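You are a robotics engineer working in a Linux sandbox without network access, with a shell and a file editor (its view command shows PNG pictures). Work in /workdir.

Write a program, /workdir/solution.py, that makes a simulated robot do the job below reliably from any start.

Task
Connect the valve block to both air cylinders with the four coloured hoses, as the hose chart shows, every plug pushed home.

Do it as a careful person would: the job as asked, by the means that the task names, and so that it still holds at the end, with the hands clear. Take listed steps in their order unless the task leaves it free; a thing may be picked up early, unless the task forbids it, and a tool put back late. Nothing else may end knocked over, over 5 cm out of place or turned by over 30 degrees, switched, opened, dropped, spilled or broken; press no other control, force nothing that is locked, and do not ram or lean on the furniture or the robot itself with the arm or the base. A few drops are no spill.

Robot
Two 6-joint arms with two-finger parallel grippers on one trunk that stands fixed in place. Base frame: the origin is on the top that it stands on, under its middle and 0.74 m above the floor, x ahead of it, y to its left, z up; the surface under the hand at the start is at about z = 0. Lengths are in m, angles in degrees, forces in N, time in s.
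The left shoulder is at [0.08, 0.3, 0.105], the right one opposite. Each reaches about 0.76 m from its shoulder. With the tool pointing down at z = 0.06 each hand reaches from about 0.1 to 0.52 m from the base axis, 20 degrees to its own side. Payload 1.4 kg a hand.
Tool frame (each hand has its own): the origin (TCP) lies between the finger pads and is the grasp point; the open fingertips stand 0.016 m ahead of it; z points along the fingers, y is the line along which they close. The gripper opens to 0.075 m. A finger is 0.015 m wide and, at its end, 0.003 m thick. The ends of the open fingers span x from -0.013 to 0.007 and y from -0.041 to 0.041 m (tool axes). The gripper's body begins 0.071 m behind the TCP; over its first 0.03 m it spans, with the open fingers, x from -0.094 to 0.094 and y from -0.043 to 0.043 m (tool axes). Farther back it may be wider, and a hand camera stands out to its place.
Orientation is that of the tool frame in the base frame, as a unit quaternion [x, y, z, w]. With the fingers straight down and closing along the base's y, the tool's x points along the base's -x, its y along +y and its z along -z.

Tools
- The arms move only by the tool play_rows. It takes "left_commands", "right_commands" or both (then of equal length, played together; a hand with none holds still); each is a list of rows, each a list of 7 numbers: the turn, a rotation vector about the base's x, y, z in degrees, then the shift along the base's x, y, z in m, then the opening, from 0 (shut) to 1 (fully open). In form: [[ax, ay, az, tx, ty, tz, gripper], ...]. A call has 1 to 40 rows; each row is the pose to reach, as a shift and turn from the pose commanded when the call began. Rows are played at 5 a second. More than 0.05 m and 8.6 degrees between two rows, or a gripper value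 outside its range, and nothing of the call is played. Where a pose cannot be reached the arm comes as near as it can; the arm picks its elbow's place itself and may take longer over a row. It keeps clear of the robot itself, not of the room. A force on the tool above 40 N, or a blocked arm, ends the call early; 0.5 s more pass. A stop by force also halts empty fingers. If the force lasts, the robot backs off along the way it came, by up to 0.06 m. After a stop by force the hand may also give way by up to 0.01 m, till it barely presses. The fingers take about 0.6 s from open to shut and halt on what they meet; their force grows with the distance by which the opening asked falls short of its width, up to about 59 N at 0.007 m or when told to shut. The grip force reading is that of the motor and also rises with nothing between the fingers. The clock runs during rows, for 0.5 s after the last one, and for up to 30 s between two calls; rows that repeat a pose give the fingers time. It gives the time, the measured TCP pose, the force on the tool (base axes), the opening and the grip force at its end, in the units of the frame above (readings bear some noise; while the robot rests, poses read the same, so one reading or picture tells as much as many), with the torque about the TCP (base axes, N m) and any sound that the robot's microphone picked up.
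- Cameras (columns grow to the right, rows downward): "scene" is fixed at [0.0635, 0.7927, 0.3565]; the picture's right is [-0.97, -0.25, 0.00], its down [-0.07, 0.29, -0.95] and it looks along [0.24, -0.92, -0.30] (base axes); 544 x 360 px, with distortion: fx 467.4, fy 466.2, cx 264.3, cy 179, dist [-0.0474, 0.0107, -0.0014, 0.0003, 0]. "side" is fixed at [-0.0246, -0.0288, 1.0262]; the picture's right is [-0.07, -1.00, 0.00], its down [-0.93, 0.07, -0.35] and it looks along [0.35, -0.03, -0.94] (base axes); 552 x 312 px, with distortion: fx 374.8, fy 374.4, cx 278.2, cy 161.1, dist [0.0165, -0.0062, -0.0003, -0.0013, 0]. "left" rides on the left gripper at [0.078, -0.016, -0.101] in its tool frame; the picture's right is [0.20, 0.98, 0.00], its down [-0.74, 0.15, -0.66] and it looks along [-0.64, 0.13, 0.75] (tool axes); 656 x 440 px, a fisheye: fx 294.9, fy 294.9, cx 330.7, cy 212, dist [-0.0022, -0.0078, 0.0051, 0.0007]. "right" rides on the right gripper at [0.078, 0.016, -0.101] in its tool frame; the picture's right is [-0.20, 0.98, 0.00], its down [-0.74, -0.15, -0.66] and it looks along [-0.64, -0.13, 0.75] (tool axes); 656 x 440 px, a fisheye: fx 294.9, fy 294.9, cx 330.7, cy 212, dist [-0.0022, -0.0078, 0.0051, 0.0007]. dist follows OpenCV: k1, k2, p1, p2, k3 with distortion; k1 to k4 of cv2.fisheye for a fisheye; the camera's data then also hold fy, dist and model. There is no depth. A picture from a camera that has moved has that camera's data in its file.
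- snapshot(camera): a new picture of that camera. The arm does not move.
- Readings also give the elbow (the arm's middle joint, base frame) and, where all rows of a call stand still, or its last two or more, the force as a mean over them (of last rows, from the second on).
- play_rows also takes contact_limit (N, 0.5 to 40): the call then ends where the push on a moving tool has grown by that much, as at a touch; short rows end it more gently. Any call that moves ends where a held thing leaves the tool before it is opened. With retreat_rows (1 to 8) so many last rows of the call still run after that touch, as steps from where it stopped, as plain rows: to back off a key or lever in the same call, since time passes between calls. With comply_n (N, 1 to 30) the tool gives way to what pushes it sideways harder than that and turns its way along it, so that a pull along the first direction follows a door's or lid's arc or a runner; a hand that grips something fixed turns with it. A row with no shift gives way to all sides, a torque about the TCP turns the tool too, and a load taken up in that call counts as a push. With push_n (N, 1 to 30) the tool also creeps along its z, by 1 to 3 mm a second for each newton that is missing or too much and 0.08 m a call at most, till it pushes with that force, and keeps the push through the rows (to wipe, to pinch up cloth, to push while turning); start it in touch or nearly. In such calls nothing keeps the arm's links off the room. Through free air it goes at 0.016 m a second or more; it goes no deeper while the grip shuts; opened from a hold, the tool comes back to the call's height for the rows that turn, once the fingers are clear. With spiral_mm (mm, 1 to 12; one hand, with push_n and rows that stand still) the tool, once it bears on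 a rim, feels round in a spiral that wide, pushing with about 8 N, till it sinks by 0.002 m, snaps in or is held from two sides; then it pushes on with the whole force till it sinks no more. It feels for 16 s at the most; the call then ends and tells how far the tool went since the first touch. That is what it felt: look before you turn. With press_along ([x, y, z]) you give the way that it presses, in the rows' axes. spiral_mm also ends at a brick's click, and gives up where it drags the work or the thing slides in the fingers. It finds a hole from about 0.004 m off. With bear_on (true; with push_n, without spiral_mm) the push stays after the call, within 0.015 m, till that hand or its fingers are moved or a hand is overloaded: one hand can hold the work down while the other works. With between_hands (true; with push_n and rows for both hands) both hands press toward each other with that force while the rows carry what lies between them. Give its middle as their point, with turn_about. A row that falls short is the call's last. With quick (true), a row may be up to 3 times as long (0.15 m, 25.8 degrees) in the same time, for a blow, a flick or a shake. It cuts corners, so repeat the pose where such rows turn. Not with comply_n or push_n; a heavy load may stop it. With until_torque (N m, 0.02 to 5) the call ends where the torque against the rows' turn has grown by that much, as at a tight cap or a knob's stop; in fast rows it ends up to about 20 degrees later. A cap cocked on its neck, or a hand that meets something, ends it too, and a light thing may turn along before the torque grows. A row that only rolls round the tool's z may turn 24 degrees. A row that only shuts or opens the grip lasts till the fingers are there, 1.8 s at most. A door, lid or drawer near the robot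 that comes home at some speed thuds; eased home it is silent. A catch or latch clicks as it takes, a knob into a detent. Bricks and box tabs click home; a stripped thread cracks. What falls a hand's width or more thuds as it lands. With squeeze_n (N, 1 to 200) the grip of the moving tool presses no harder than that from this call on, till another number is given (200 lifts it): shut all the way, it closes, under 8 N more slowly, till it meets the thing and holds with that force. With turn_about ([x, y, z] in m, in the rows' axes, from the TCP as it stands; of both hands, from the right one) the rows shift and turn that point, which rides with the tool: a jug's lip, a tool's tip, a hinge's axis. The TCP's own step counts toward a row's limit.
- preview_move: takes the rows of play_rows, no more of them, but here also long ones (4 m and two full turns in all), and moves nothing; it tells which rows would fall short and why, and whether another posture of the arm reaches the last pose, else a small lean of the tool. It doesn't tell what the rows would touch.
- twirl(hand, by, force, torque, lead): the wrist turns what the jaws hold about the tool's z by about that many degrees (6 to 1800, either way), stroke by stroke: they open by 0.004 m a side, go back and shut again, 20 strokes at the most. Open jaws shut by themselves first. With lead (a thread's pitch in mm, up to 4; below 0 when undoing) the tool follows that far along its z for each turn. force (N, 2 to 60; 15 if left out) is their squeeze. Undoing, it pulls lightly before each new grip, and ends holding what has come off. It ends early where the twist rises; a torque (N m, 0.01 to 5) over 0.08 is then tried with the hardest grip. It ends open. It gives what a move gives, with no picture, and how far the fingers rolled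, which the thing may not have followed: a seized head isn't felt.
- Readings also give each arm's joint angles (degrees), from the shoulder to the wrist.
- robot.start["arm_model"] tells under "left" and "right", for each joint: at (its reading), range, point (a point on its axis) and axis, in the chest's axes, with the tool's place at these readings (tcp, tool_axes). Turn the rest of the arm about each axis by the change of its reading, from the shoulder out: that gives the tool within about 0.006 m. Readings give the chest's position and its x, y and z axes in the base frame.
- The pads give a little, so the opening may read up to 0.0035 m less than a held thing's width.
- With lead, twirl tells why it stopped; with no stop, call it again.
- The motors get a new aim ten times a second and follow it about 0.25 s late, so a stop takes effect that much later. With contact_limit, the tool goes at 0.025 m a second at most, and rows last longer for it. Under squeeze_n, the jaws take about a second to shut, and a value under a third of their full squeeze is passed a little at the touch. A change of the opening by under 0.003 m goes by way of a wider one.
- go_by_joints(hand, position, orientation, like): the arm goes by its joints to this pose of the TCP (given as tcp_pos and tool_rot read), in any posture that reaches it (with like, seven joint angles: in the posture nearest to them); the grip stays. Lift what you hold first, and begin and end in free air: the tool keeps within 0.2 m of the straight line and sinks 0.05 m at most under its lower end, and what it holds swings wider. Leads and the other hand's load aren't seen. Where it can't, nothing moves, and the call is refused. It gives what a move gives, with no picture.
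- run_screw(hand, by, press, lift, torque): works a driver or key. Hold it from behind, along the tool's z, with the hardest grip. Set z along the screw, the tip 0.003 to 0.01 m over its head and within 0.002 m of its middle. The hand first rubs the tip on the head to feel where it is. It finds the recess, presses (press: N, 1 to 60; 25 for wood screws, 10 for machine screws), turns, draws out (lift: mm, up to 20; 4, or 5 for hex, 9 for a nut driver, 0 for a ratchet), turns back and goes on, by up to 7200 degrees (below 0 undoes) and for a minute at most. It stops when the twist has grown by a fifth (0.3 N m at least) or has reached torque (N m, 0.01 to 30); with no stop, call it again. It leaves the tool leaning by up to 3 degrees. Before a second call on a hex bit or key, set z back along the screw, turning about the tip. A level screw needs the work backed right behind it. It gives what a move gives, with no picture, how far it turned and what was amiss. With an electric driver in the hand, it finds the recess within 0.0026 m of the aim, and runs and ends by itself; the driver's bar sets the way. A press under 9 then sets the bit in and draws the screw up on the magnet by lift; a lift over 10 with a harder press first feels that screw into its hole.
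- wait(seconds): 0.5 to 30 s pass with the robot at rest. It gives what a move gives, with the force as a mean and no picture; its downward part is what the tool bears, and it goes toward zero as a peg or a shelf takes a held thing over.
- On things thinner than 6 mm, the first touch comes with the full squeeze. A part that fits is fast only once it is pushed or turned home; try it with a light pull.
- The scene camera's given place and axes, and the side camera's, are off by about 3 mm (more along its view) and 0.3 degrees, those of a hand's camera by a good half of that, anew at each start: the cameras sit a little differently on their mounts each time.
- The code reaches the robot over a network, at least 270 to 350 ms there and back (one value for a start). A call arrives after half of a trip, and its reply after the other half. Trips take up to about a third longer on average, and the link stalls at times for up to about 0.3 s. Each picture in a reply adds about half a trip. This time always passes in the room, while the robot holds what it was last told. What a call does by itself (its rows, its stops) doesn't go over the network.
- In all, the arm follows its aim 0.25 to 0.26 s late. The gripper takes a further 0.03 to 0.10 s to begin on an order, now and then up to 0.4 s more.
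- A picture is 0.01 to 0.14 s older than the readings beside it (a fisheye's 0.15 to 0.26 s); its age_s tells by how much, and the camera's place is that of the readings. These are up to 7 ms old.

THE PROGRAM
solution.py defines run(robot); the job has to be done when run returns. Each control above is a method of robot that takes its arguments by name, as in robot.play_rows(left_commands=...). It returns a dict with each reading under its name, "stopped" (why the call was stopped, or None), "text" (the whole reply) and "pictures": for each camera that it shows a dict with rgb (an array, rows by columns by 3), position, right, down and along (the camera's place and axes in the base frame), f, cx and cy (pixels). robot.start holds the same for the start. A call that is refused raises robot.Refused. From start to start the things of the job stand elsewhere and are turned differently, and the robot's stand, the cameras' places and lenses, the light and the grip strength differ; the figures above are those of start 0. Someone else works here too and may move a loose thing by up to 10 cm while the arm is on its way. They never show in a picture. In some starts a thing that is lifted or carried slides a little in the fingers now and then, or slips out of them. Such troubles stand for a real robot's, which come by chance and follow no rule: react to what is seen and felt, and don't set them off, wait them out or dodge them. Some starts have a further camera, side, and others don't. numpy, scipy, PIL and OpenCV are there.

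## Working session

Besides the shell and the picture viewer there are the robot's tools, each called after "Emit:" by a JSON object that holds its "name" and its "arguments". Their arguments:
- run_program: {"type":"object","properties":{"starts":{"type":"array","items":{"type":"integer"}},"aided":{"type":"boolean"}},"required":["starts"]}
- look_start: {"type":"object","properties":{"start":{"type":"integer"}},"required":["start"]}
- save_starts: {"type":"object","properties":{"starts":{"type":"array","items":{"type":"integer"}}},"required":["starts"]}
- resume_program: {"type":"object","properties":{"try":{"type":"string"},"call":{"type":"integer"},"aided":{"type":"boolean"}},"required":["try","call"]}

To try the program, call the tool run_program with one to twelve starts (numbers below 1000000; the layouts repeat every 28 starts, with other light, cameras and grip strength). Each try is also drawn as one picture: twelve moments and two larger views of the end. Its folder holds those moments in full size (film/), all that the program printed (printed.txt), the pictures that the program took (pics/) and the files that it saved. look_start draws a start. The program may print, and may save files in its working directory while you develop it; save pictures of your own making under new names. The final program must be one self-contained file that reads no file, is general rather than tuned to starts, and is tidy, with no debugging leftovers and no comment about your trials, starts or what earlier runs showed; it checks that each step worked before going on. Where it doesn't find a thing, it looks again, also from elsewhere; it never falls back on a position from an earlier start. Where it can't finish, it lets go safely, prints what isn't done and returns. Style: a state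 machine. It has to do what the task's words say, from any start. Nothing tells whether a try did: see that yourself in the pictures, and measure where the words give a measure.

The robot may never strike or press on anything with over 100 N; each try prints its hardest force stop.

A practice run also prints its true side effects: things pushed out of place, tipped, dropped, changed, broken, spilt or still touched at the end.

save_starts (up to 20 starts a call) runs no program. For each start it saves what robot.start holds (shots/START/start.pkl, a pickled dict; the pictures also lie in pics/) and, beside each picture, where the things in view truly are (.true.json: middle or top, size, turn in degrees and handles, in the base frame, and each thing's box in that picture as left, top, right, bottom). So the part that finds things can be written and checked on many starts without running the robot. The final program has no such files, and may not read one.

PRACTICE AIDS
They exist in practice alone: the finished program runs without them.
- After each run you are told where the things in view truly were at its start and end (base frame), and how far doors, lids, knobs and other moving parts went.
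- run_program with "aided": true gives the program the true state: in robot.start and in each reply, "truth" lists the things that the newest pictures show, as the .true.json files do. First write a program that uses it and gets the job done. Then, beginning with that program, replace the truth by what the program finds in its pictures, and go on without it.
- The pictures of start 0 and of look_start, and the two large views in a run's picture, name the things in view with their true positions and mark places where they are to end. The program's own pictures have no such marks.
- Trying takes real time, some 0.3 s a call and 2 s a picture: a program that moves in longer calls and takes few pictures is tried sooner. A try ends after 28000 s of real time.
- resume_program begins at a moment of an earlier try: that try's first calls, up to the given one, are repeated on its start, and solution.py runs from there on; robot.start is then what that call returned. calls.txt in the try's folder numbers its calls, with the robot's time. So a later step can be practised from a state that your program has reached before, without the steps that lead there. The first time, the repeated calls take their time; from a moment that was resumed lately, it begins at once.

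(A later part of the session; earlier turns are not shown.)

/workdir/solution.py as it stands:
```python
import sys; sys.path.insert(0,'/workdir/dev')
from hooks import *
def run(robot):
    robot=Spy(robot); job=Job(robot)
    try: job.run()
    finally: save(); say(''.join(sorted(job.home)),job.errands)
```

```bash
cd /workdir; cp dev/final_solution.py solution.py; cp solution.py bak/solution_040.py; sed -n 1,520p solution.py
```

```text
"""Connects the valve block to both air cylinders with four hoses, as the hose chart shows.

All task poses are in the plate's frame: the origin is on the table under the middle of the
row of port mouths, x points into the ports, y to the left, z up. The hand cameras see the
plate in nearly every picture, and a Kalman filter turns that into each arm's true pose.
"""
from collections import Counter
from contextlib import suppress
from dataclasses import dataclass
from enum import Enum, auto
from functools import cached_property
from itertools import combinations, groupby, permutations

import cv2
import numpy as np
from scipy.sparse.csgraph import minimum_spanning_tree, shortest_path
from scipy.spatial.transform import Rotation

X, Y, Z = np.eye(3)
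DEG = np.pi / 180
SIDES = ("left", "right")

# The test plate.
PORT_Y = {"A": 0.225, "B": 0.145, "1": 0.054, "2": 0.018,
          "3": -0.018, "4": -0.054, "C": -0.145, "D": -0.225}
PORT_Z = 0.036
BORE_RADIUS = 0.00345
FACE_X, BACK_X = 0.0097, 0.054
FOOT_Z, TOP_Z = 0.0066, 0.0654
CHART_X = 0.15

# The plugs: a coloured sleeve with a metal tip ahead and a nut behind. Hues are relative to grey.
SLEEVE_RADIUS, SLEEVE_HALF, TIP_END = 0.0075, 0.015, 0.027
NUT_RADIUS, NUT_BEHIND = 0.0051, 0.0282
HOME_DEPTH = 0.013
HUES = {"red": (0.91, -0.43, -0.48), "yellow": (0.44, 0.2, -0.64), "blue": (-0.32, -0.04, 0.36)}
COLOURS = (*HUES, "black")

# The arms and grippers.
STIFFNESS = np.array([80.0, 80.0, 80.0, 10.0, 10.0, 10.0])
EMPTY_OPENING, GRASP_OPENING, WIDE_OPENING, FULL_OPENING = 0.0008, 0.023, 0.04, 0.075
FINGER = np.array([[8, 0, 17], [8, 3, 17], [-6, 0, 17], [-6, 3, 17], [8, 6, -18], [-19, 0, -1],
                   [-38, 0, -26], [8, 23, -50], [8, 24, -72], [-46, 0, -52], [8, 0, -72],
                   [-46, 0, -72]]) / 1000
FINGER_EDGES = np.array([[[-10.3, 0.1, 10.7], [-34.3, 1.3, -16]], [[6.2, 2.7, 14.8], [6.1, 7.1, -9.9]],
                         [[6.2, 11, -20.1], [6.2, 20.3, -42.8]]]) / 1000
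BODY = np.array([[x, y, -0.071] for x in (-0.046, 0.012) for y in (-0.044, 0.044)])
CAMERA = np.array([[x, y, -0.085] for x in (0.05, 0.094) for y in (-0.033, 0.033)])
FEET = np.array([[0.0, 0.0], [0.06, 0.3], [0.06, -0.3]])


# ---------------------------------------------------------------- geometry

def turn(vector):
    return cv2.Rodrigues(np.asarray(vector, float))[0]


def turn_vector(matrix):
    return Rotation.from_matrix(matrix).as_rotvec()


def nearest_turn(matrix):
    left, _, right = np.linalg.svd(matrix)
    return left @ right


def unit(vector):
    return vector / (np.linalg.norm(vector, axis=-1, keepdims=True) + 1e-12)


def wrap(angle):
    return (angle + np.pi) % (2 * np.pi) - np.pi


def tool_turn(yaw, lean):
    """Fingers down, closing across the heading, their tips leaning forward along it."""
    return turn(Z * yaw) @ turn(-Y * lean) @ np.diag([-1.0, 1.0, -1.0])


class Pose:
    def __init__(self, R, p):
        self.R, self.p = R, np.asarray(p, float)

    def __matmul__(self, other):
        return Pose(self.R @ other.R, self.R @ other.p + self.p)

    def inverse(self):
        return Pose(self.R.T, -self.R.T @ self.p)

    def apply(self, points):
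        return np.asarray(points) @ self.R.T + self.p

    def local(self, points):
        return (np.asarray(points) - self.p) @ self.R

    def moved(self, step):
        """This pose turned about its own origin by step[:3] and shifted by step[3:]."""
        return Pose(turn(step[:3]) @ self.R, self.p + step[3:])

    def shifted(self, shift):
        return Pose(self.R, self.p + shift)

    def at_height(self, z):
        return Pose(self.R, np.r_[self.p[:2], z])

    def step_from(self, other):
        return np.r_[turn_vector(self.R @ other.R.T), self.p - other.p]


IDENTITY = Pose(np.eye(3), np.zeros(3))


class Chain:
    """Kinematics of one arm in the base frame."""

    def __init__(self, start, side):
        model = start["arm_model"][side]
        chest = Pose(np.array(start["chest axes"]).T, start["chest position"])
        self.used = [i for i, axis in enumerate(model["axis"]) if np.linalg.norm(axis) > 0.5]
        self.axes = unit(np.array(model["axis"])[self.used] @ chest.R.T)
        self.points = chest.apply(np.array(model["point"])[self.used])
        self.home = np.radians(model["at"])[self.used]
        self.range = np.radians(model["range"])[self.used]
        self.tool = chest @ Pose(nearest_turn(np.array(model["tool_axes"]).T), model["tcp"])

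    def forward(self, q):
        """The tool's pose and its Jacobian (turn, then shift)."""
        link, axes, points = IDENTITY, [], []
        for axis, point, angle in zip(self.axes, self.points, q - self.home):
            axes.append(link.R @ axis)
            points.append(link.apply(point))
            R = turn(axis * angle)
            link = link @ Pose(R, point - R @ point)
        tool, axes = link @ self.tool, np.array(axes)
        return tool, np.vstack([axes.T, np.cross(axes, tool.p - np.array(points)).T])

    def solve(self, goal, seed):
        q = np.array(seed, float)
        for _ in range(30):
            tool, J = self.forward(q)
            error = goal.step_from(tool)
            if np.abs(error).max() < 1e-5:
                return np.r_[q[:5], wrap(q[5])]
            step = np.linalg.solve(J.T @ J + 1e-6 * np.eye(6), J.T @ error)
            q += step * min(1.0, 0.4 / np.abs(step).max())
        return None

    def torques(self, q, force, point):
        """Joint torques that exert this force (base axes) at this point of the tool's frame."""
        tool, J = self.forward(q)
        return J.T @ np.r_[np.cross(tool.R @ point, force), force]

    def margin(self, q):
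        """The least angle by which a joint is clear of its end."""
        if q is None:
            return -np.pi
        return min((q - self.range[:, 0]).min(), (self.range[:, 1] - q).min())


# ---------------------------------------------------------------- pictures

def camera_pose(picture):
    axes = np.array([picture["right"], picture["down"], picture["along"]]).T
    return Pose(nearest_turn(axes), picture["position"])


def sample(image, pixels):
    """Bilinear samples of an image at an array of pixels of any shape."""
    shape, count = pixels.shape[:-1], int(np.prod(pixels.shape[:-1]))
    grid = np.zeros((count // 1024 + 1, 1024, 2), np.float32)
    grid.reshape(-1, 2)[:count] = pixels.reshape(-1, 2)
    values = cv2.remap(image, grid, None, cv2.INTER_LINEAR)
    return values.reshape((-1,) + image.shape[2:])[:count].reshape(shape + image.shape[2:])


def disc(radius):
    return cv2.getStructuringElement(cv2.MORPH_ELLIPSE, (2 * radius + 1, 2 * radius + 1))


class View:
    """One picture of a hand's fisheye camera, with the gripper masked out."""

    def __init__(self, picture, mount, opening):
        self.rgb = picture["rgb"].astype(np.float32)
        self.focal = np.array([picture["f"], picture.get("fy", picture["f"])], np.float32)
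        self.centre = np.array([picture["cx"], picture["cy"]], np.float32)
        self.dist = [float(k) for k in picture["dist"]]
        self.size = np.array(self.rgb.shape[1::-1])
        self.mount, self.opening = mount, opening
        self.camera = None
        self.anchored = False
        self.fingers = self.finger_mask()
        self.free = (cv2.dilate(self.fingers | self.rim_mask(), disc(5)) == 0).astype(np.float32)
        self.gradients = {}

    def pixel(self, points):
        """Pixels of points in the camera's frame."""
        radius = np.hypot(points[..., 0], points[..., 1]) + 1e-9
        angle = np.arctan2(radius, points[..., 2])
        scale = angle * self.stretch(angle) / radius
        return points[..., :2] * scale[..., None] * self.focal + self.centre

    def stretch(self, angle):
        k, square = self.dist, angle * angle
        return 1 + square * (k[0] + square * (k[1] + square * (k[2] + square * k[3])))

    def ray(self, pixels):
        flat = (np.asarray(pixels, float) - self.centre) / self.focal
        radius = np.linalg.norm(flat, axis=-1, keepdims=True) + 1e-9
        angle = radius
        for _ in range(4):
            angle = radius / self.stretch(angle)
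        return np.concatenate([flat * np.sin(angle) / radius, np.cos(angle)], -1)

    def project(self, points, camera=None):
        return self.pixel((camera or self.camera).local(points))

    def slopes(self, points, camera):
        """How the pixels of points change as the points shift: shape (n, 2, 3)."""
        here = self.project(points, camera)
        return np.stack([self.project(points + 1e-5 * e, camera) - here for e in (X, Y, Z)], -1) / 1e-5

    def camera_slopes(self, points, camera):
        """How the pixels of points change as the camera turns and shifts: shape (n, 2, 6)."""
        slopes = self.slopes(points, camera)
        return np.concatenate([np.cross(slopes, (points - camera.p)[:, None]), -slopes], -1)

    def fill_hull(self, mask, points, camera):
        pixels = self.project(points, camera).round().astype(np.int32)
        cv2.fillConvexPoly(mask, cv2.convexHull(pixels), 1)

    def finger_mask(self):
        mask = np.zeros(self.rgb.shape[:2], np.uint8)
        for sign in (-1, 1):
            self.fill_hull(mask, (FINGER + Y * (self.opening / 2 + 0.001)) * [1, sign, 1], self.mount)
        return mask

    def rim_mask(self):
        """The gripper's body and the black rim of the picture."""
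        mask = np.zeros(self.rgb.shape[:2], np.uint8)
        body = [[x, y, z] for x in (-0.04, 0.012) for y in np.linspace(-0.044, 0.044, 5)
                for z in (-0.064, -0.11)]
        self.fill_hull(mask, np.array(body), self.mount)
        rows, columns = np.indices(mask.shape)
        mask[np.hypot(columns - self.centre[0], rows - self.centre[1]) > self.size[0] / 2 - 3] = 1
        mask[[0, -1]] = mask[:, [0, -1]] = 1
        return mask

    def is_free(self, pixels):
        return sample(self.free, pixels) > 0.5

    def gradient(self, blur, mix=(0.45, 0.45, 0.1)):
        """Brightness gradient as a share of the brightness around, so that shade doesn't matter."""
        if (blur, mix) not in self.gradients:
            grey = self.rgb @ np.float32(mix)
            smooth = cv2.GaussianBlur(grey, (0, 0), blur)
            level = 8 * (cv2.GaussianBlur(grey, (0, 0), blur + 3) + 12)
            self.gradients[blur, mix] = np.dstack([cv2.Sobel(smooth, -1, 1, 0) / level,
                                                   cv2.Sobel(smooth, -1, 0, 1) / level])
        return self.gradients[blur, mix]

    def edges(self, points, along, bright, camera):
        """Pixels and dark-to-bright normals of edges, given the way along each and its bright side."""
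        pixels = self.project(points, camera)
        normals = unit((self.project(points + 1e-4 * along, camera) - pixels)[:, ::-1] * [1, -1])
        bright = self.project(points + 1e-4 * bright, camera) - pixels
        return pixels, normals * np.sign((normals * bright).sum(1, keepdims=True))


def best_edges(strength, offsets, floor):
    """Per row of edge strengths along a normal: the offset of the best peak and its weight."""
    inner = strength[:, 1:-1]
    peak = (inner >= strength[:, :-2]) & (inner > strength[:, 2:]) & (inner > floor)
    score = peak * np.minimum(inner, 6 * floor) * np.exp(-0.72 * (offsets[1:-1] / offsets[-1]) ** 2)
    k, rows = score.argmax(1) + 1, np.arange(len(strength))
    before, top, after = strength[rows, k - 1], strength[rows, k], strength[rows, k + 1]
    fraction = 0.5 * (before - after) / np.minimum(before - 2 * top + after, -1e-9)
    found = score.max(1) > 0
    offset = offsets[k] + fraction * (offsets[1] - offsets[0])
    return np.where(found, offset, 0), found * np.clip(top / (3 * floor), 0, 1)


def seek_edges(gradient, pixels, normals, reach, floor):
    offsets = np.arange(-reach, reach + 0.01, 0.5)
    line = pixels[:, None] + offsets[:, None] * normals[:, None]
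    return best_edges((sample(gradient, line) * normals[:, None]).sum(-1), offsets, floor)


def robust_step(J, offset, weight, prior_info, prior_error, reach, noise):
    """The step that takes model edges onto found ones, with its information and residuals."""
    step = np.zeros(J.shape[1])
    for k in range(6):
        scale = max(0.7, 0.5 * reach * 0.75 ** k)
        w = weight / (1 + ((offset - J @ step) / scale) ** 2) ** 2 / noise ** 2
        info = (J.T * w) @ J + prior_info
        step = np.linalg.solve(info, (J.T * w) @ offset - prior_info @ prior_error)
    return step, info, offset - J @ step


class CameraFit:
    """A camera's pose, its information matrix, and the count and share of model edges that were found."""

    def __init__(self, camera, info=None, count=0, share=0.0):
        self.camera, self.info, self.count, self.share = camera, info, count, share
        self.quality = count * share


def fit_camera(view, camera, points, pixels, normals, prior, prior_info, reach):
    """One step of the camera's pose toward the edges found within reach of a model's."""
    offset, weight = seek_edges(view.gradient(0.7), pixels, normals, reach, 0.035)
    J = np.einsum("nk,nkj->nj", normals, view.camera_slopes(points, camera))
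    step, info, residual = robust_step(J, offset, weight, prior_info, camera.step_from(prior), reach, 0.9)
    good = (weight > 0) & (np.abs(residual) < 1)
    return CameraFit(camera.moved(step), info, good.sum(), good.mean())


def measured_mount(view):
    """The camera's pose in the tool's frame, from the outlines of the wide open fingers."""
    edges = [np.array([a + (b - a) * share + Y * view.opening / 2, unit(b - a), Y * bright]) * [1, sign, 1]
             for sign in (-1, 1) for (a, b), bright in zip(FINGER_EDGES, (-1, 1, 1)) for share in np.linspace(0, 1, 8)]
    points, along, bright = (np.array(column) for column in zip(*edges))
    info = np.diag(np.r_[[0.2 * DEG] * 3, [0.003] * 3] ** -2.0)
    fit = CameraFit(view.mount)
    for reach in (12, 8, 5, 3, 2):
        pixels, normals = view.edges(points, along, bright, fit.camera)
        fit = fit_camera(view, fit.camera, points, pixels, normals, view.mount, info, reach)
    return fit.camera if fit.share > 0.6 else view.mount


# ---------------------------------------------------------------- the test plate

def port_mouth(port):
    return np.array([0.0, PORT_Y[port], PORT_Z])


def in_port(port, depth):
    """The pose of a plug whose tip is this deep in a port."""
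    return Pose(np.eye(3), port_mouth(port) + X * (depth - TIP_END))


class Plate:
    """Edge model of the plate: dark end caps and solenoids, white labels and port bores."""

    def __init__(self):
        self.edges, self.boxes = [], []
        for port, y in PORT_Y.items():
            for angle in np.arange(12) * 30 * DEG:
                out = Y * np.cos(angle) + Z * np.sin(angle)
                self.add_edge(port_mouth(port) + out * BORE_RADIUS, np.cross(X, out), out, -X, port=port)
            if port.isalpha():
                self.add_dark_box([FACE_X, y - 0.0122, FOOT_Z], [BACK_X, y + 0.0122, TOP_Z], (8, 5, 10))
                self.add_label(np.array([FACE_X, y, 0.05605]), Y * 0.0083, Z * 0.0077)
                self.boxes.append(([0.001, y - 0.009, PORT_Z - 0.009], [FACE_X, y + 0.009, PORT_Z + 0.009]))
        for low, high in ((0.0066, 0.066), (-0.066, -0.0066)):
            self.add_dark_box([0.0285, low, TOP_Z], [0.0518, high, 0.0823], (4, 12, 4))
        for left, right in ("AB", "CD"):
            self.boxes.append(([0.014, PORT_Y[right], 0.012], [0.05, PORT_Y[left], 0.06]))
        self.boxes.append(([FACE_X, -0.074, FOOT_Z], [BACK_X, 0.074, TOP_Z]))
        self.point, self.along, self.bright, self.face, self.other_face, self.port = (
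            np.array(column) for column in zip(*self.edges))
        self.outline = self.other_face.any(1)
        self.low, self.high = (np.array(corners) for corners in zip(*self.boxes))

    def add_edge(self, point, along, bright, face, other_face=(0, 0, 0), port=""):
        self.edges.append((point, along, bright, face, other_face, port))

    def add_label(self, middle, half_width, half_height):
        for out, along in ((half_width, half_height), (half_height, half_width)):
            for sign in (-1, 1):
                for share in (-0.6, -0.2, 0.2, 0.6):
                    self.add_edge(middle + sign * out + share * along, unit(along), -sign * unit(out), -X)

    def add_dark_box(self, low, high, counts):
        self.boxes.append((low, high))
        middle, half = np.add(low, high) / 2, np.subtract(high, low) / 2
        for a, count in enumerate(counts):
            along, first, second = np.roll(np.eye(3), -a, 0)
            for face in (first, -first):
                for other in (second, -second):
                    for share in np.linspace(-1, 1, count + 2)[1:-1]:
                        self.add_edge(middle + half * (face + other + share * along),
                                      along, face + other, face, other)

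    def covers(self, points, eye):
        """Whether a part of the plate lies between each point and the eye."""
        way = (eye - points)[:, None] + 1e-9
        a, b = (self.low + 6e-4 - points[:, None]) / way, (self.high - 6e-4 - points[:, None]) / way
        enter, leave = np.minimum(a, b).max(2), np.maximum(a, b).min(2)
        return ((leave > enter) & (leave > 0)).any(1)

    def visible(self, view, camera, taken=()):
        """Indices, pixels and dark-to-bright normals of the edges that face this camera."""
        to_eye = unit(camera.p - self.point)
        first, second = (to_eye * self.face).sum(1), (to_eye * self.other_face).sum(1)
        outline = (first * second < 0) & (np.abs(first) > 0.03) & (np.abs(second) > 0.03)
        index = np.flatnonzero(np.where(self.outline, outline, first > 0.25) & ~np.isin(self.port, list(taken)))
        index = index[~self.covers(self.point[index], camera.p)]
        return index, *view.edges(self.point[index], self.along[index], self.bright[index], camera)

    def refine(self, view, camera, prior, prior_info, taken):
        fit = CameraFit(camera)
        for reach in (8, 5, 3, 2, 2):
            index, pixels, normals = self.visible(view, fit.camera, taken)
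            free = view.is_free(pixels)
            if free.sum() < 30:
                return CameraFit(camera)
            points = self.point[index[free]]
            fit = fit_camera(view, fit.camera, points, pixels[free], normals[free], prior, prior_info, reach)
        return fit

    def likely_turns(self, view, camera, span, count=3):
        """The camera, turned by up to span, in the ways that best lay the model on the picture."""
        index, pixels, normals = self.visible(view, camera)
        inside = np.flatnonzero((np.abs(pixels - view.centre) < view.size / 2 + 20).all(1))[::2]
        if len(inside) < 10:
            return []
        J = view.camera_slopes(self.point[index[inside]], camera)[:, :, :3] @ camera.R
        fine, coarse = (np.linspace(-span, span, 2 * int(span / (step * DEG)) + 3) for step in (0.6, 1.4))
        turns = np.stack(np.meshgrid(fine, fine, coarse), -1).reshape(-1, 3)
        found = sample(view.gradient(2.0) * view.free[..., None],
                       pixels[inside] + np.einsum("nkj,gj->gnk", J, turns))
        score = np.clip((found * normals[inside]).sum(-1), -0.03, 0.08).sum(1)
        cameras = []
        for _ in range(count):
            best = turns[score.argmax()]
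            cameras.append(Pose(camera.R @ turn(best), camera.p))
            score[np.linalg.norm((turns - best) * [1, 1, 0.4], axis=1) < 1.5 * DEG] = -np.inf
        return cameras

    def locate(self, view, prior, covariance, taken=()):
        """The camera's pose near a prior one."""
        info = np.linalg.inv(covariance)
        fit = self.refine(view, prior, prior, info, taken)
        if fit.share > 0.8:
            return fit
        span = np.clip(2.5 * np.sqrt(np.diag(covariance)[:3].max()), 2.5 * DEG, 8 * DEG)
        others = [self.refine(view, camera, prior, info, taken) for camera in self.likely_turns(view, prior, span)]
        return max([fit] + others, key=lambda f: f.quality)

    def search(self, view, read_camera):
        """The camera's pose in the plate's frame, wherever the plate stands ahead of the robot."""
        gradient = view.gradient(3.5) * view.free[..., None]
        grid = np.stack(np.meshgrid(np.arange(0.3, 0.64, 0.01), np.arange(-0.3, 0.3, 0.007), 0.0), -1).reshape(-1, 3)
        guesses = []
        for tilt in np.array([-4, 0, 4]) * DEG:
            camera = Pose(read_camera.R @ turn(X * tilt), read_camera.p)
            origins = camera.local(grid).astype(np.float32)
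            for yaw in np.arange(-66, 67, 3) * DEG:
                middle = Pose(turn(Z * yaw), grid.mean(0)).inverse() @ camera
                index, _, normals = self.visible(view, middle)
                few = np.flatnonzero(self.outline[index])[::5]
                points = origins[:, None] + (self.point[index[few]] @ middle.R).astype(np.float32)
                score = np.clip((sample(gradient, view.pixel(points)) * normals[few]).sum(-1), -0.02, 0.05).sum(1)
                guesses.append((score.max(), Pose(turn(Z * yaw), grid[score.argmax()]).inverse() @ camera))
        covariance = np.diag([2 * DEG] * 3 + [0.03] * 3) ** 2
        best = CameraFit(None)
        for _, camera in sorted(guesses, key=lambda guess: -guess[0])[:12]:
            best = max(best, self.locate(view, camera, covariance), key=lambda f: f.quality)
            if best.share > 0.85 and best.count > 120:
                break
        return best


# ---------------------------------------------------------------- plugs

def table_colour(view):
    """The colour that the bare table has, or would have, at each pixel."""
    small = cv2.resize(np.log(view.rgb + 6), None, fx=0.25, fy=0.25, interpolation=cv2.INTER_AREA)
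    pixels = np.dstack(np.indices(small.shape[:2])[::-1]) * 4 + 1.5
    rays = view.ray(pixels) @ view.camera.R.T
    distance = view.camera.p[2] / np.maximum(-rays[..., 2], 1e-3)
    table = view.is_free(pixels) & (view.camera.p[0] + rays[..., 0] * distance < -0.003) & (distance < 0.8)
    usual = np.median(small[table] if table.sum() > 50 else small[view.is_free(pixels)], 0)
    grey = table & (np.ptp(small - usual, axis=-1) < 0.15)
    bare = grey
    for _ in range(3):
        weight = bare.astype(np.float32)
        colour = cv2.GaussianBlur(small * weight[..., None], (0, 0), 5) + 1e-3 * usual
        colour /= cv2.GaussianBlur(weight, (0, 0), 5)[..., None] + 1e-3
        bare = grey & ((small - colour).mean(-1) > -0.1)
    return np.exp(cv2.resize(colour, tuple(view.size.tolist())))


def colour_maps(ratio):
    """From colours as a ratio to grey: how much of each hose colour each one is, 0 to 1."""
    level = ratio.mean(-1)
    tint = ratio / level[..., None] - 1
    strength = np.linalg.norm(tint, axis=-1) + 1e-6
    maps = {}
    for name, hue in HUES.items():
        along = tint @ unit(np.float32(hue))
        maps[name] = np.clip(along / np.linalg.norm(hue), 0, 1) * np.clip((along / strength - 0.8) / 0.1, 0, 1)
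    maps["black"] = np.clip(-1.3 * np.log(level) - 0.2, 0, 1.3) * np.clip((0.27 - strength) / 0.1, 0, 1)
    return {name: values.astype(np.float32) for name, values in maps.items()}


def bridged(maps, colour):
    """A colour's map, filled in where a hose of another colour crosses in front."""
    others = np.max([maps[other] for other in COLOURS if other != colour], 0) > 0.3
    closed = cv2.morphologyEx(maps[colour], cv2.MORPH_CLOSE, disc(7))
    return np.where(cv2.dilate(np.uint8(others), disc(2)) > 0, closed, maps[colour])


def plug_pose(centre, yaw):
    """A plug's frame: the origin in the middle of its sleeve, x toward its tip."""
    return Pose(turn(Z * yaw), centre)


def yaw_of(pose):
    return np.arctan2(pose.R[1, 0], pose.R[0, 0])


# Per point of a sleeve's outline: its place along the axis (-1 to 1) and its angle round it.
OUTLINE = np.array([(t, a) for t in np.linspace(-0.8, 0.8, 7) for a in (0, 180)]
                   + [(1, a) for a in (35, 55, 75, 105, 125, 145)] + [(-1, a) for a in (25, 40, 140, 155)])


def sleeve_outline(centres, axes, eye):
    """For sleeves seen from the eye: points on their outlines, and the way out at each."""
    along, angle = OUTLINE[:, :1], OUTLINE[:, 1:] * DEG
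```

```bash
cd /workdir; sed -n 520,1010p solution.py
```

```text
    along, angle = OUTLINE[:, :1], OUTLINE[:, 1:] * DEG
    centres, axes = centres[..., None, :], axes[..., None, :]
    to_eye = unit(eye - centres)
    facing = (axes * to_eye).sum(-1, keepdims=True) + 1e-6
    side = unit(np.cross(axes, to_eye))
    bulge = -np.sign(along * facing) * unit(to_eye - facing * axes)
    points = centres + SLEEVE_HALF * along * axes + SLEEVE_RADIUS * (np.cos(angle) * side + np.sin(angle) * bulge)
    outward = np.cos(angle) * np.abs(facing) * side + np.sin(angle) * along * unit(axes - facing * to_eye)
    return points, unit(outward)


class Plug:
    """A plug as one view shows it: put on the table, along the line of sight from the eye."""

    def __init__(self, colour, pose, score=1.0, eye=None, covered=False):
        self.colour, self.pose, self.score, self.eye, self.covered = colour, pose, score, eye, covered
        self.place, self.yaw = pose.p, yaw_of(pose)
        self.sharpness = 0.0

    def distance(self, other):
        return np.linalg.norm(self.place - other.place)

    def found_among(self, finds):
        """The find that is most like this plug, in a list that is empty if none is."""
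        alike = [find for find in finds if find.colour == self.colour and self.distance(find) < 0.03
                 and abs(wrap(self.yaw - find.yaw)) < 25 * DEG]
        return sorted(alike, key=lambda find: 30 * self.distance(find) - find.score)[:1]

    def crosses(self, other):
        """Whether the hoses of two plugs cross just behind them."""
        axes = np.c_[-self.pose.R[:2, 0], other.pose.R[:2, 0]]
        behind = np.linalg.lstsq(axes, (other.place - self.place)[:2], rcond=None)[0]
        return bool((np.abs(behind - 0.05) < 0.035).all())

    def raised(self, other):
        """This plug at the height that a second view of it gives: it may rest on other hoses."""
        way, other_way = ((plug.eye - plug.place) / (plug.eye - plug.place)[2] for plug in (self, other))
        across = self.pose.R[:, 1]
        rise = (other.place - self.place) @ across / ((way - other_way) @ across + 1e-9) - 0.002
        if not 0.007 < rise < 0.045:
            return self
        return Plug(self.colour, self.pose.shifted(way * rise), self.score, self.eye, self.covered)


class Table:
    """What one view shows of the plugs and hoses on the table."""

    STEP = 0.002
    GRID = np.stack(np.meshgrid(np.arange(-0.45, 0.0, STEP), np.arange(-0.55, 0.55, STEP), SLEEVE_RADIUS,
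                                indexing="ij"), -1)[:, :, 0].astype(np.float32)

    def __init__(self, view, seated):
        self.view = view
        self.plain = colour_maps((view.rgb + 6) / table_colour(view))
        self.maps = {**self.plain, **{colour: bridged(self.plain, colour) for colour in HUES}}
        in_ports = np.zeros(view.free.shape, np.uint8)
        corners = np.array([[x, y, z] for x in (-0.032, 0.002) for y in (-0.009, 0.009) for z in (-0.009, 0.009)])
        for port in seated:
            view.fill_hull(in_ports, port_mouth(port) + corners, view.camera)
        self.open = view.free * (1 - in_ports)

    def amount(self, colour, points):
        """How much of the colour shows at each point, and whether the point is in view."""
        pixels = self.view.project(points)
        seen = sample(self.open, pixels) > 0.5
        return sample(self.maps[colour], pixels) * seen, seen

    def sleeve_score(self, colour, centres, axes):
        """How well sleeves at these places are filled with the colour, stand out by it and have metal at their ends."""
        points, outward = sleeve_outline(centres, axes, self.view.camera.p)
        inside, seen = self.amount(colour, points - 0.002 * outward)
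        outside, seen_outside = self.amount(colour, points + 0.002 * outward)
        core = self.amount(colour, points - 0.0055 * outward)[0]
        contrast = np.where(seen & seen_outside, np.minimum(inside - outside, 0.55), -0.2) / 0.55
        ends = np.array([[0.0165, 0.019, 0.0215], [-0.0165, -0.019, -0.0215]])[..., None]
        metal = self.amount(colour, centres[:, None, None] + ends * axes[:, None, None] + 0.002 * Z)[0].min(-1)
        filled = np.minimum(core / 0.65, 1).mean(-1)
        return contrast.mean(-1) * filled ** 2 * (1 - 0.5 * np.clip(metal - 0.35, 0, 1)).prod(-1)

    def hose_score(self, colour, centres, axes):
        """How surely hoses leave these sleeves at their rear ends."""
        back, aside = np.meshgrid(np.linspace(0.026, 0.048, 6), np.linspace(-0.12, 0.12, 5), indexing="ij")
        way = aside[..., None] * np.cross(Z, axes)[..., None, None, :] - axes[..., None, None, :]
        amount, seen = self.amount(colour, centres[..., None, None, :] + back[..., None] * way - 0.001 * Z)
        return np.where(seen.mean(-1) > 0.7, np.minimum(amount.max(-1) / 0.7, 1), 0.5).mean(-1)

    def fit(self, colour, pose):
        view, prior = self.view, pose
        info = np.diag(np.r_[2 * DEG, 2 * DEG, 4 * DEG, 0.002, 0.002, 0.0007] ** -2.0)
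        for reach in (0.002, 0.0015):
            points, outward = sleeve_outline(pose.p, pose.R[:, 0], view.camera.p)
            slopes = view.slopes(points, view.camera)
            out = np.einsum("nkj,nj->nk", slopes, outward)
            reach = max(1.5, reach * np.linalg.norm(out, axis=1).mean())
            offsets = np.linspace(-reach, reach, 25)
            line = view.project(points)[:, None] + offsets[:, None] * unit(out)[:, None]
            strength = sample(self.maps[colour], line - unit(out)[:, None]) \
                - sample(self.maps[colour], line + unit(out)[:, None])
            offset, weight = best_edges(strength * (sample(self.open, line) > 0.5), offsets, 0.1)
            along = np.einsum("nk,nkj->nj", unit(out), slopes)
            J = np.c_[np.cross(points - pose.p, along), along]
            pose = pose.moved(robust_step(J, offset, weight, info, pose.step_from(prior), reach, 0.8)[0])
        return plug_pose(np.r_[pose.p[:2], SLEEVE_RADIUS], yaw_of(pose))

    def sharpness(self, points):
        """How well each point is seen: 0 if hidden or too far off, else more the nearer it is."""
        to_eye = self.view.camera.p - points
        distance = np.linalg.norm(to_eye, axis=-1)
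        seen = (sample(self.open, self.view.project(points)) > 0.5) & (to_eye[..., 2] > 0.42 * distance)
        return (seen * np.maximum(0.46 - distance, 0)).astype(np.float32)

    def sleeve_colour(self, colour, held):
        """How much of the colour shows on the rear half of a sleeve whose pose is in the camera's frame."""
        return sample(self.maps[colour], self.view.pixel(held.apply(np.outer(np.linspace(-0.004, 0.004, 5), X)))).mean()

    def depth_in_port(self, colour, port):
        """How deep a plug of this colour sits in a port, by both ends of its sleeve, or None if there is none."""
        mouth, xs = port_mouth(port), np.arange(-0.04, 0.006, 0.0002)
        up = unit((self.view.camera.p - mouth) * [0, 1, 1])

        def profile(radius, arc, back):
            ring = np.array([turn(X * angle * DEG) @ up for angle in np.linspace(-arc, arc, 5)]) * radius
            return sample(self.maps[colour], self.view.project(mouth + ring + (xs[:, None, None] - back) * X)).mean(1)

        amount = profile(SLEEVE_RADIUS, 36, 0.0)
        ends = amount - profile(NUT_RADIUS, 20, NUT_BEHIND)
        k = max(range(110, len(xs) - 12),
                key=lambda k: ends[k - 12:k].mean() - ends[k:k + 12].mean() + 0.3 * amount[k - 110:k].mean())
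        return xs[k] + HOME_DEPTH if amount[k - 110:k].mean() > 0.45 else None

    @cached_property
    def plugs(self):
        pixels, seen = self.view.project(self.GRID), self.sharpness(self.GRID) > 0
        found = []
        for colour in COLOURS:
            flat = sample(self.maps[colour], pixels) * seen
            thick = cv2.GaussianBlur(flat, (0, 0), 2.2)
            peaks = (thick > 0.5) & (thick >= cv2.dilate(thick, disc(3))) & (cv2.blur(flat, (27, 27)) < 0.45)
            plugs = [self.plug_at(colour, centre) for centre in self.GRID[peaks][np.argsort(-thick[peaks])[:30]]]
            for plug in sorted(filter(None, plugs), key=lambda p: -p.score):
                if all(plug.distance(p) > 0.013 for p in found if p.colour == colour):
                    found.append(plug)
        return found

    def plug_at(self, colour, centre):
        yaw = 0.0
        for turns, reach, count in ((np.arange(30) * 12, 0.015, 11), (np.linspace(-9, 9, 7), 0.003, 7)):
            yaws, ahead, aside = (each.ravel() for each in np.meshgrid(
                yaw + turns * DEG, np.linspace(-reach, reach, count), np.linspace(-0.18, 0.18, 3) * reach))
            axes = np.c_[np.cos(yaws), np.sin(yaws), 0 * yaws]
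            centres = centre + ahead[:, None] * axes + aside[:, None] * np.cross(Z, axes)
            scores = self.sleeve_score(colour, centres, axes) * (2 + self.hose_score(colour, centres, axes)) / 3
            centre, yaw, score = centres[scores.argmax()], yaws[scores.argmax()], scores.max()
            if score < 0.25:
                return None
        if score < 0.35:
            return None
        pose = self.fit(colour, plug_pose(centre, yaw))
        return Plug(colour, pose, score, self.view.camera.p, self.is_covered(colour, pose))

    def crossings(self):
        """The upper and the lower hose at each crossing: the lower one shows in two pieces."""
        pixels, masks = self.view.project(self.GRID), {}
        for colour in COLOURS:
            masks[colour] = np.uint8(sample(self.plain[colour], pixels) > 0.5) * (self.sharpness(self.GRID) > 0.08)
            masks[colour] &= 1 - cv2.dilate(cv2.morphologyEx(masks[colour], cv2.MORPH_OPEN, disc(6)), disc(8))
        for plug in self.plugs:
            nut = (plug.pose.apply([[-0.028, 0, 0], [0, 0, 0]]) - self.GRID[0, 0]) / self.STEP
            cv2.line(masks[plug.colour], *nut[:, 1::-1].round().astype(int).tolist(), 1, 2)
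        pieces = {colour: cv2.connectedComponents(mask)[1] for colour, mask in masks.items()}
        for pair in combinations(COLOURS, 2):
            first, second = (cv2.dilate(masks[colour], disc(2)) for colour in pair)
            count, contacts = cv2.connectedComponents(cv2.dilate(first & second, disc(1)))
            leading_away = [pieces[own][masks[own] > cv2.dilate(masks[other], disc(5))]
                            for own, other in (pair, pair[::-1])]
            for k in range(1, count):
                counts = [len(np.intersect1d(pieces[own][contacts == k], far)) for own, far in zip(pair, leading_away)]
                if min(counts) == 1 < max(counts):
                    yield pair if counts[0] == 1 else pair[::-1]

    def is_covered(self, colour, pose):
        """Whether another hose lies over a sleeve."""
        points = pose.apply([[x, y, 0] for x in np.linspace(-0.011, 0.011, 12)
                             for y in np.linspace(-0.0045, 0.0045, 5)])
        others = [sample(self.plain[other], self.view.project(points)) for other in COLOURS if other != colour]
        return (np.max(others, 0) > 0.5).mean() > 0.08


class PlugModel:
    """Edge model of a plug seen from close behind. Its pose is in the camera's frame."""

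    # The colour channels in which each sleeve is darkest.
    DARKEST = {"red": (0, 0.5, 0.5), "yellow": (0, 0, 1), "blue": (1, 0, 0), "black": (0.45, 0.45, 0.1)}
    # Arcs of the sleeve's two rims, the nut and the hose: x, radius, angles, 1 if bright outside.
    ARCS = ((-0.0143, 0.0068, (-40, -27, -15, 195, 207, 220), 1),
            (0.0147, 0.0071, range(42, 140, 12), 1),
            (-0.0143, NUT_RADIUS, range(30, 151, 24), -1),
            (-0.02, 0.002, range(10, 171, 40), 1))

    def __init__(self, colour, view, pose):
        self.mix, self.view, self.prior = self.DARKEST[colour], view, pose
        self.visible = (1 - view.fingers).astype(np.float32)

    def outline(self, pose):
        """Points on the plug's edges, with the way along each edge and toward its bright side."""
        axis = pose.R[:, 0]
        side = unit(np.cross(pose.p, axis))
        near = np.cross(side, axis)
        edges = [(x * axis + sign * 0.0072 * side, axis, sign * side)
                 for x in (-0.0125, -0.0105, -0.0085) for sign in (-1, 1)]
        for x, radius, angles, bright in self.ARCS:
            for angle in np.radians(angles):
                out = np.cos(angle) * side + np.sin(angle) * near
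                edges.append((x * axis + radius * out, np.cross(axis, out), bright * out))
        points, along, bright = (np.array(column) for column in zip(*edges))
        return points + pose.p, along, bright

    def likely_poses(self, depths):
        """The ways in which the plug may have slid and pitched that best suit the picture."""
        prior, across = self.prior, self.prior.R[:, 1]
        points, along, bright = self.outline(prior)
        normals = self.view.edges(points, along, bright, IDENTITY)[1]
        gradient = self.view.gradient(1.2, self.mix) * self.visible[..., None]
        up, guesses = unit(np.cross(across, prior.p)), []
        shifts = np.array([rise * up + depth * np.cross(up, across)
                           for rise in np.linspace(-0.009, 0.009, 31) for depth in depths])
        for pitch in np.arange(-24, 25, 3) * DEG:
            turned = (points - prior.p) @ turn(across * pitch).T + prior.p
            found = sample(gradient, self.view.pixel(turned + shifts[:, None]))
            score = np.clip((found * normals).sum(-1), -0.04, 0.08).sum(1)
            guesses.append((score.max(), prior.moved(np.r_[across * pitch, shifts[score.argmax()]])))
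        return [pose for _, pose in sorted(guesses, key=lambda guess: -guess[0])[:3]]

    def refine(self, pose, info):
        for reach in (4, 3, 2):
            points, along, bright = self.outline(pose)
            pixels, normals = self.view.edges(points, along, bright, IDENTITY)
            offset, weight = seek_edges(self.view.gradient(0.7, self.mix), pixels, normals, reach, 0.025)
            seen = sample(self.visible, pixels) > 0.5
            shift = np.einsum("nk,nkj->nj", normals, self.view.slopes(points, IDENTITY))
            J = np.c_[np.cross(points - pose.p, shift), shift]
            step, _, residual = robust_step(J, offset, weight * seen, info, pose.step_from(self.prior), reach, 1.0)
            pose = pose.moved(step)
        return (weight * (np.abs(residual) < 1))[seen].sum() / max(seen.sum(), 24), pose

    def fit(self, turns, shifts, depths=(0.0,)):
        """The share of edges found, and the pose; turns and shifts are its spread in its own axes."""
        axes = np.kron(np.eye(2), self.prior.R)
        info = axes @ np.diag(np.r_[np.radians(turns), shifts] ** -2.0) @ axes.T
        fits = [self.refine(pose, info) for pose in [self.prior] + self.likely_poses(depths)]
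        return max(fits, key=lambda fit: fit[0])


# ---------------------------------------------------------------- the hose chart

def chart_readings(colours, step):
    """The colours of any eight lines, grouped as the ports are, that a scan across the chart crosses."""
    runs, place = [], 0.0
    for colour, run in groupby(colours):
        width = step * len(list(run))
        if colour and 0.004 < width < 0.02:
            runs.append((place + width / 2, colour))
        place += width
    for k in range(len(runs) - 7):
        places, found = zip(*runs[k:k + 8])
        gaps = np.diff(places)
        if sorted(found[2:6]) == sorted(found[:2] + found[6:]) == sorted(COLOURS) \
                and gaps[2:5].max() < min(1.5 * gaps[2:5].min(), gaps[[0, 1, 5, 6]].min()):
            yield found


def read_hose_chart(view):
    """The two ports of each colour, if legible. The chart draws the ports in the plate's order, a line from each."""
    paper = cv2.GaussianBlur(cv2.morphologyEx(view.rgb, cv2.MORPH_CLOSE, disc(9)), (0, 0), 4)
    maps = colour_maps((view.rgb + 6) / (paper + 6))
    maps["black"] *= 0.4
    inks = np.dstack([np.full_like(view.free, 0.2)] + [maps[colour] * view.free for colour in COLOURS])
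    step, names, votes = 0.001, np.array(["", *COLOURS]), Counter()
    aside, up = np.meshgrid(np.arange(0.35, -0.35, -step), np.arange(0.05, 0.24, 0.002))
    for slope in np.linspace(-0.1, 0.1, 7):
        pixels = view.project(np.dstack([np.full_like(up, CHART_X), aside, up + slope * aside]))
        for scan in names[sample(inks, pixels).argmax(-1)].tolist():
            votes.update(chart_readings(scan, step))
    for found, count in votes.most_common(1):
        if count >= 5 and count > 0.9 * sum(votes.values()):
            return {colour: [port for port, ink in zip(PORT_Y, found) if ink == colour] for colour in COLOURS}
    return {}


# ---------------------------------------------------------------- arms

class Calibration:
    """Kalman filter over the plate's place and the errors of each arm's joints and hand."""

    PARTS = ("offset", "slack", "sag", "play", "hand")
    PLAY = np.array([0.08, 0.1, 0.12, 0.25, 0.2, 0.2]) * DEG

    def __init__(self):
        mean, spread = np.zeros((2, len(self.PARTS), 6))
        mean[1:3] = np.radians([[-0.08, 0, 0, 0, 0, 0], [0, -2, -1, -1.5, 0, 0]])
        spread[:3] = np.radians([[0.8, 0.6, 0.5, 3, 3, 3], [0.08] + [0.12] * 5, [0, 1.3, 1.5, 4, 4, 0]])
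        spread[3:] = self.PLAY, [0.2 * DEG] * 3 + [0.001] * 3
        self.state = np.r_[np.zeros(4), mean.ravel(), mean.ravel()]
        self.covariance = np.diag(np.r_[0.04, 0.04, 0.003, 6 * DEG, spread.ravel(), spread.ravel()] ** 2)

    def part(self, side, name):
        first = 4 + 6 * (len(self.PARTS) * SIDES.index(side) + self.PARTS.index(name))
        return slice(first, first + 6)

    def plate(self, state=None):
        state = self.state if state is None else state
        return Pose(turn(Z * state[3]), state[:3])

    def place_plate(self, pose):
        self.state[:4] = *pose.p[:2], 0.0, np.arctan2(pose.R[1, 0], pose.R[0, 0])

    def joint_error(self, arm, q, state=None):
        state = self.state if state is None else state
        offset, slack, sag, play = (state[self.part(arm.side, name)] for name in self.PARTS[:4])
        return offset + slack * arm.way + sag * arm.chain.torques(q, Z, -0.12 * Z) + play

    def hand(self, arm, state=None):
        state = self.state if state is None else state
        return IDENTITY.moved(state[self.part(arm.side, "hand")])

    def tool(self, arm, q, state=None):
        true_q = q + self.joint_error(arm, q, state)
        return self.plate(state).inverse() @ arm.chain.forward(true_q)[0] @ self.hand(arm, state)

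    def predict(self, arm):
        """The camera's pose, its slopes against the state, and its covariance."""
        camera = arm.tool @ arm.mount
        G = np.zeros((6, len(self.state)))
        for k in np.r_[:4, self.part(arm.side, "offset").start:self.part(arm.side, "hand").stop]:
            state = self.state.copy()
            state[k] += 1e-5
            G[:, k] = (self.tool(arm, arm.q, state) @ arm.mount).step_from(camera) / 1e-5
        noise = np.diag([0.05 * DEG] * 3 + [0.0002] * 3) ** 2
        return camera, G, G @ self.covariance @ G.T + noise

    def correct(self, arm, fit):
        before = self.state.copy()
        for _ in range(2):
            camera, G, covariance = self.predict(arm)
            gain = self.covariance @ G.T @ np.linalg.inv(covariance)
            self.state = before + gain @ (fit.camera.step_from(camera) + G @ (self.state - before))
        self.covariance -= gain @ (covariance - np.linalg.inv(fit.info)) @ gain.T

    def loosen(self, side, travel):
        """The play that the last picture showed fades as the joints move on."""
        play = self.part(side, "play")
        keep = np.ones(len(self.state))
        keep[play] = np.exp(-np.abs(travel) / (12 * DEG))
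        self.state *= keep
        self.covariance *= np.outer(keep, keep)
        self.covariance[play, play] += np.diag((1 - keep[play] ** 2) * self.PLAY ** 2)


class Friction:
    """Per joint, the lead of the command over the joint: bias + band * way of the last motion."""

    MOST_ERROR = 1.3 * DEG

    def __init__(self):
        self.state = np.c_[np.zeros(6), [0.25, 0.75, 0.7, 0.7, 0.6, 0.4]] * DEG
        self.covariance = np.tile(np.diag([0.3 * DEG, 0.3 * DEG]) ** 2, (6, 1, 1))

    def lead(self, way):
        return self.state[:, 0] + self.state[:, 1] * way

    def learn(self, lead, way, moved):
        if np.abs(lead - self.lead(way)).max() > self.MOST_ERROR:
            return
        self.covariance += np.diag([0.05 * DEG, 0.02 * DEG]) ** 2
        for j in np.flatnonzero(moved & (np.abs(way) > 0.99)):
            h = np.array([1.0, way[j]])
            gain = self.covariance[j] @ h / (h @ self.covariance[j] @ h + (0.06 * DEG) ** 2)
            self.state[j] += gain * (lead[j] - h @ self.state[j])
            self.covariance[j] -= np.outer(gain, h @ self.covariance[j])


class OutOfReach(Exception):
    """The arm can't get to a pose."""


def eased(count):
    """Shares of a way, one a row, that start and end slowly."""
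    shares = np.arange(1, count + 1) / count
    return shares ** 2 * (3 - 2 * shares)


class Arm:
    def __init__(self, robot, side, calibration):
        self.robot, self.side, self.calibration = robot, side, calibration
        self.chain = Chain(robot.start, side)
        self.q, self.stopped, self.snapped = self.chain.home, False, False
        self.read(robot.start)
        picture = robot.start["pictures"][side]
        self.mount = measured_mount(View(picture, self.read_tool.inverse() @ camera_pose(picture), self.opening))
        self.command, self.adrift = self.read_tool, False
        self.aim = self.opening
        self.way = np.zeros(6)
        self.friction = Friction()

    def read(self, reply):
        turned = Rotation.from_quat(reply[self.side + "_tool_rot"]).as_matrix()
        self.read_tool = Pose(turned, reply[self.side + "_tcp_pos"])
        seed = np.radians(reply[self.side + "_joint angles"])[self.chain.used]
        q = self.chain.solve(self.read_tool, seed)
        self.q = seed if q is None else q
        self.opening = reply[self.side + "_gripper_width"]
        self.snapped |= "snap" in reply.get("text", "")
        self.reply = reply

    @property
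    def tool(self):
        return self.calibration.tool(self, self.q)

    def joints(self, tool, seed=None):
        """The joint readings that put the tool at this pose of the plate's frame, or None."""
        goal = self.calibration.plate() @ tool @ self.calibration.hand(self).inverse()
        q = self.chain.solve(goal, self.q if seed is None else seed)
        if q is None:
            return None
        return q - self.calibration.joint_error(self, q - self.calibration.joint_error(self, q))

    def clearance(self, q):
        """By how much the fingers and the camera keep their distance from the robot's own feet."""
        points = self.chain.forward(q)[0].apply([[0, 0, 0], [0.094, 0, -0.085]])
        if points[1, 2] > 0.2:
            return np.inf
        return (np.linalg.norm(points[:, None, :2] - FEET, axis=-1).min(1) - [0.15, 0.085]).min()

    def reaches(self, *tools, spare=0):
        """Whether the arm gets to these poses; plans ask for room to spare."""
        solutions = (self.joints(tool, self.chain.home) for tool in tools)
        return all(self.chain.margin(q) > (4 + 4 * spare) * DEG and self.clearance(q) > 0.006 + 0.007 * spare
                   for q in solutions)

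    def line(self, goal, speed, start=None, seed=None):
        """Joint readings, one a row, that ease the tool along a straight line at this top speed."""
        start = start or self.tool
        step = goal.step_from(start)
        length = max(np.linalg.norm(step[3:]), 0.2 * np.linalg.norm(step[:3]))
        count = int(np.ceil(1.5 * length / (0.2 * speed))) + 1
        path, q = [], self.q if seed is None else seed
        for share in eased(count):
            q = self.joints(start.moved(step * share), q)
            if self.chain.margin(q) < 2 * DEG:
                raise OutOfReach
            path.append(q)
        return path

    def play(self, path, opening=None, push=None, rest=1, free=True, **options):
        """Takes the joints through these readings, leading each one by its friction."""
        if opening is not None:
            self.aim = opening
        before, last, poses = self.q, self.q, [self.command]
        for k, q in enumerate(path):
            self.way = np.clip(self.way + (q - last) / (0.03 * DEG), -1, 1)
            commanded = q + self.friction.lead(self.way) + (0 if push is None else push[k])
            commanded = np.clip(commanded, *(self.chain.range + [DEG, -DEG]).T)
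            step = self.chain.forward(commanded)[0].step_from(poses[-1])
            count = 1 + int(max(np.linalg.norm(step[:3]) / (8.4 * DEG), np.linalg.norm(step[3:]) / 0.049))
            poses += [poses[-1].moved(step * (n + 1) / count) for n in range(count)]
            last = q
        poses = poses[1:] + poses[-1:] * rest
        while poses:
            part, poses = poses[:40], poses[40:]
            steps = [pose.step_from(self.command) for pose in part]
            rows = [[*np.degrees(s[:3]).tolist(), *s[3:].tolist(), min(1.0, self.aim / FULL_OPENING)] for s in steps]
            try:
                self.read(self.robot.play_rows(**{self.side + "_commands": rows}, **options))
            except self.robot.Refused:
                self.stopped = True
                break
            self.command = part[-1]
            self.stopped = bool(self.reply["stopped"]) or "out of reach" in self.reply["text"]
            if self.stopped:
                self.command, self.adrift = self.read_tool, True
                break
        self.calibration.loosen(self.side, self.q - before)
        if path and free and not (self.stopped or self.adrift):
            self.friction.learn(commanded - self.q, self.way, np.abs(self.q - before) > 0.08 * DEG)

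    def swing(self, goal, opening=None):
        """Goes to these joint readings in an arch through free air.

        A stop leaves the commanded pose known only roughly; where a free swing ends tells it again.
        """
        if self.chain.margin(goal) < 2 * DEG:
```

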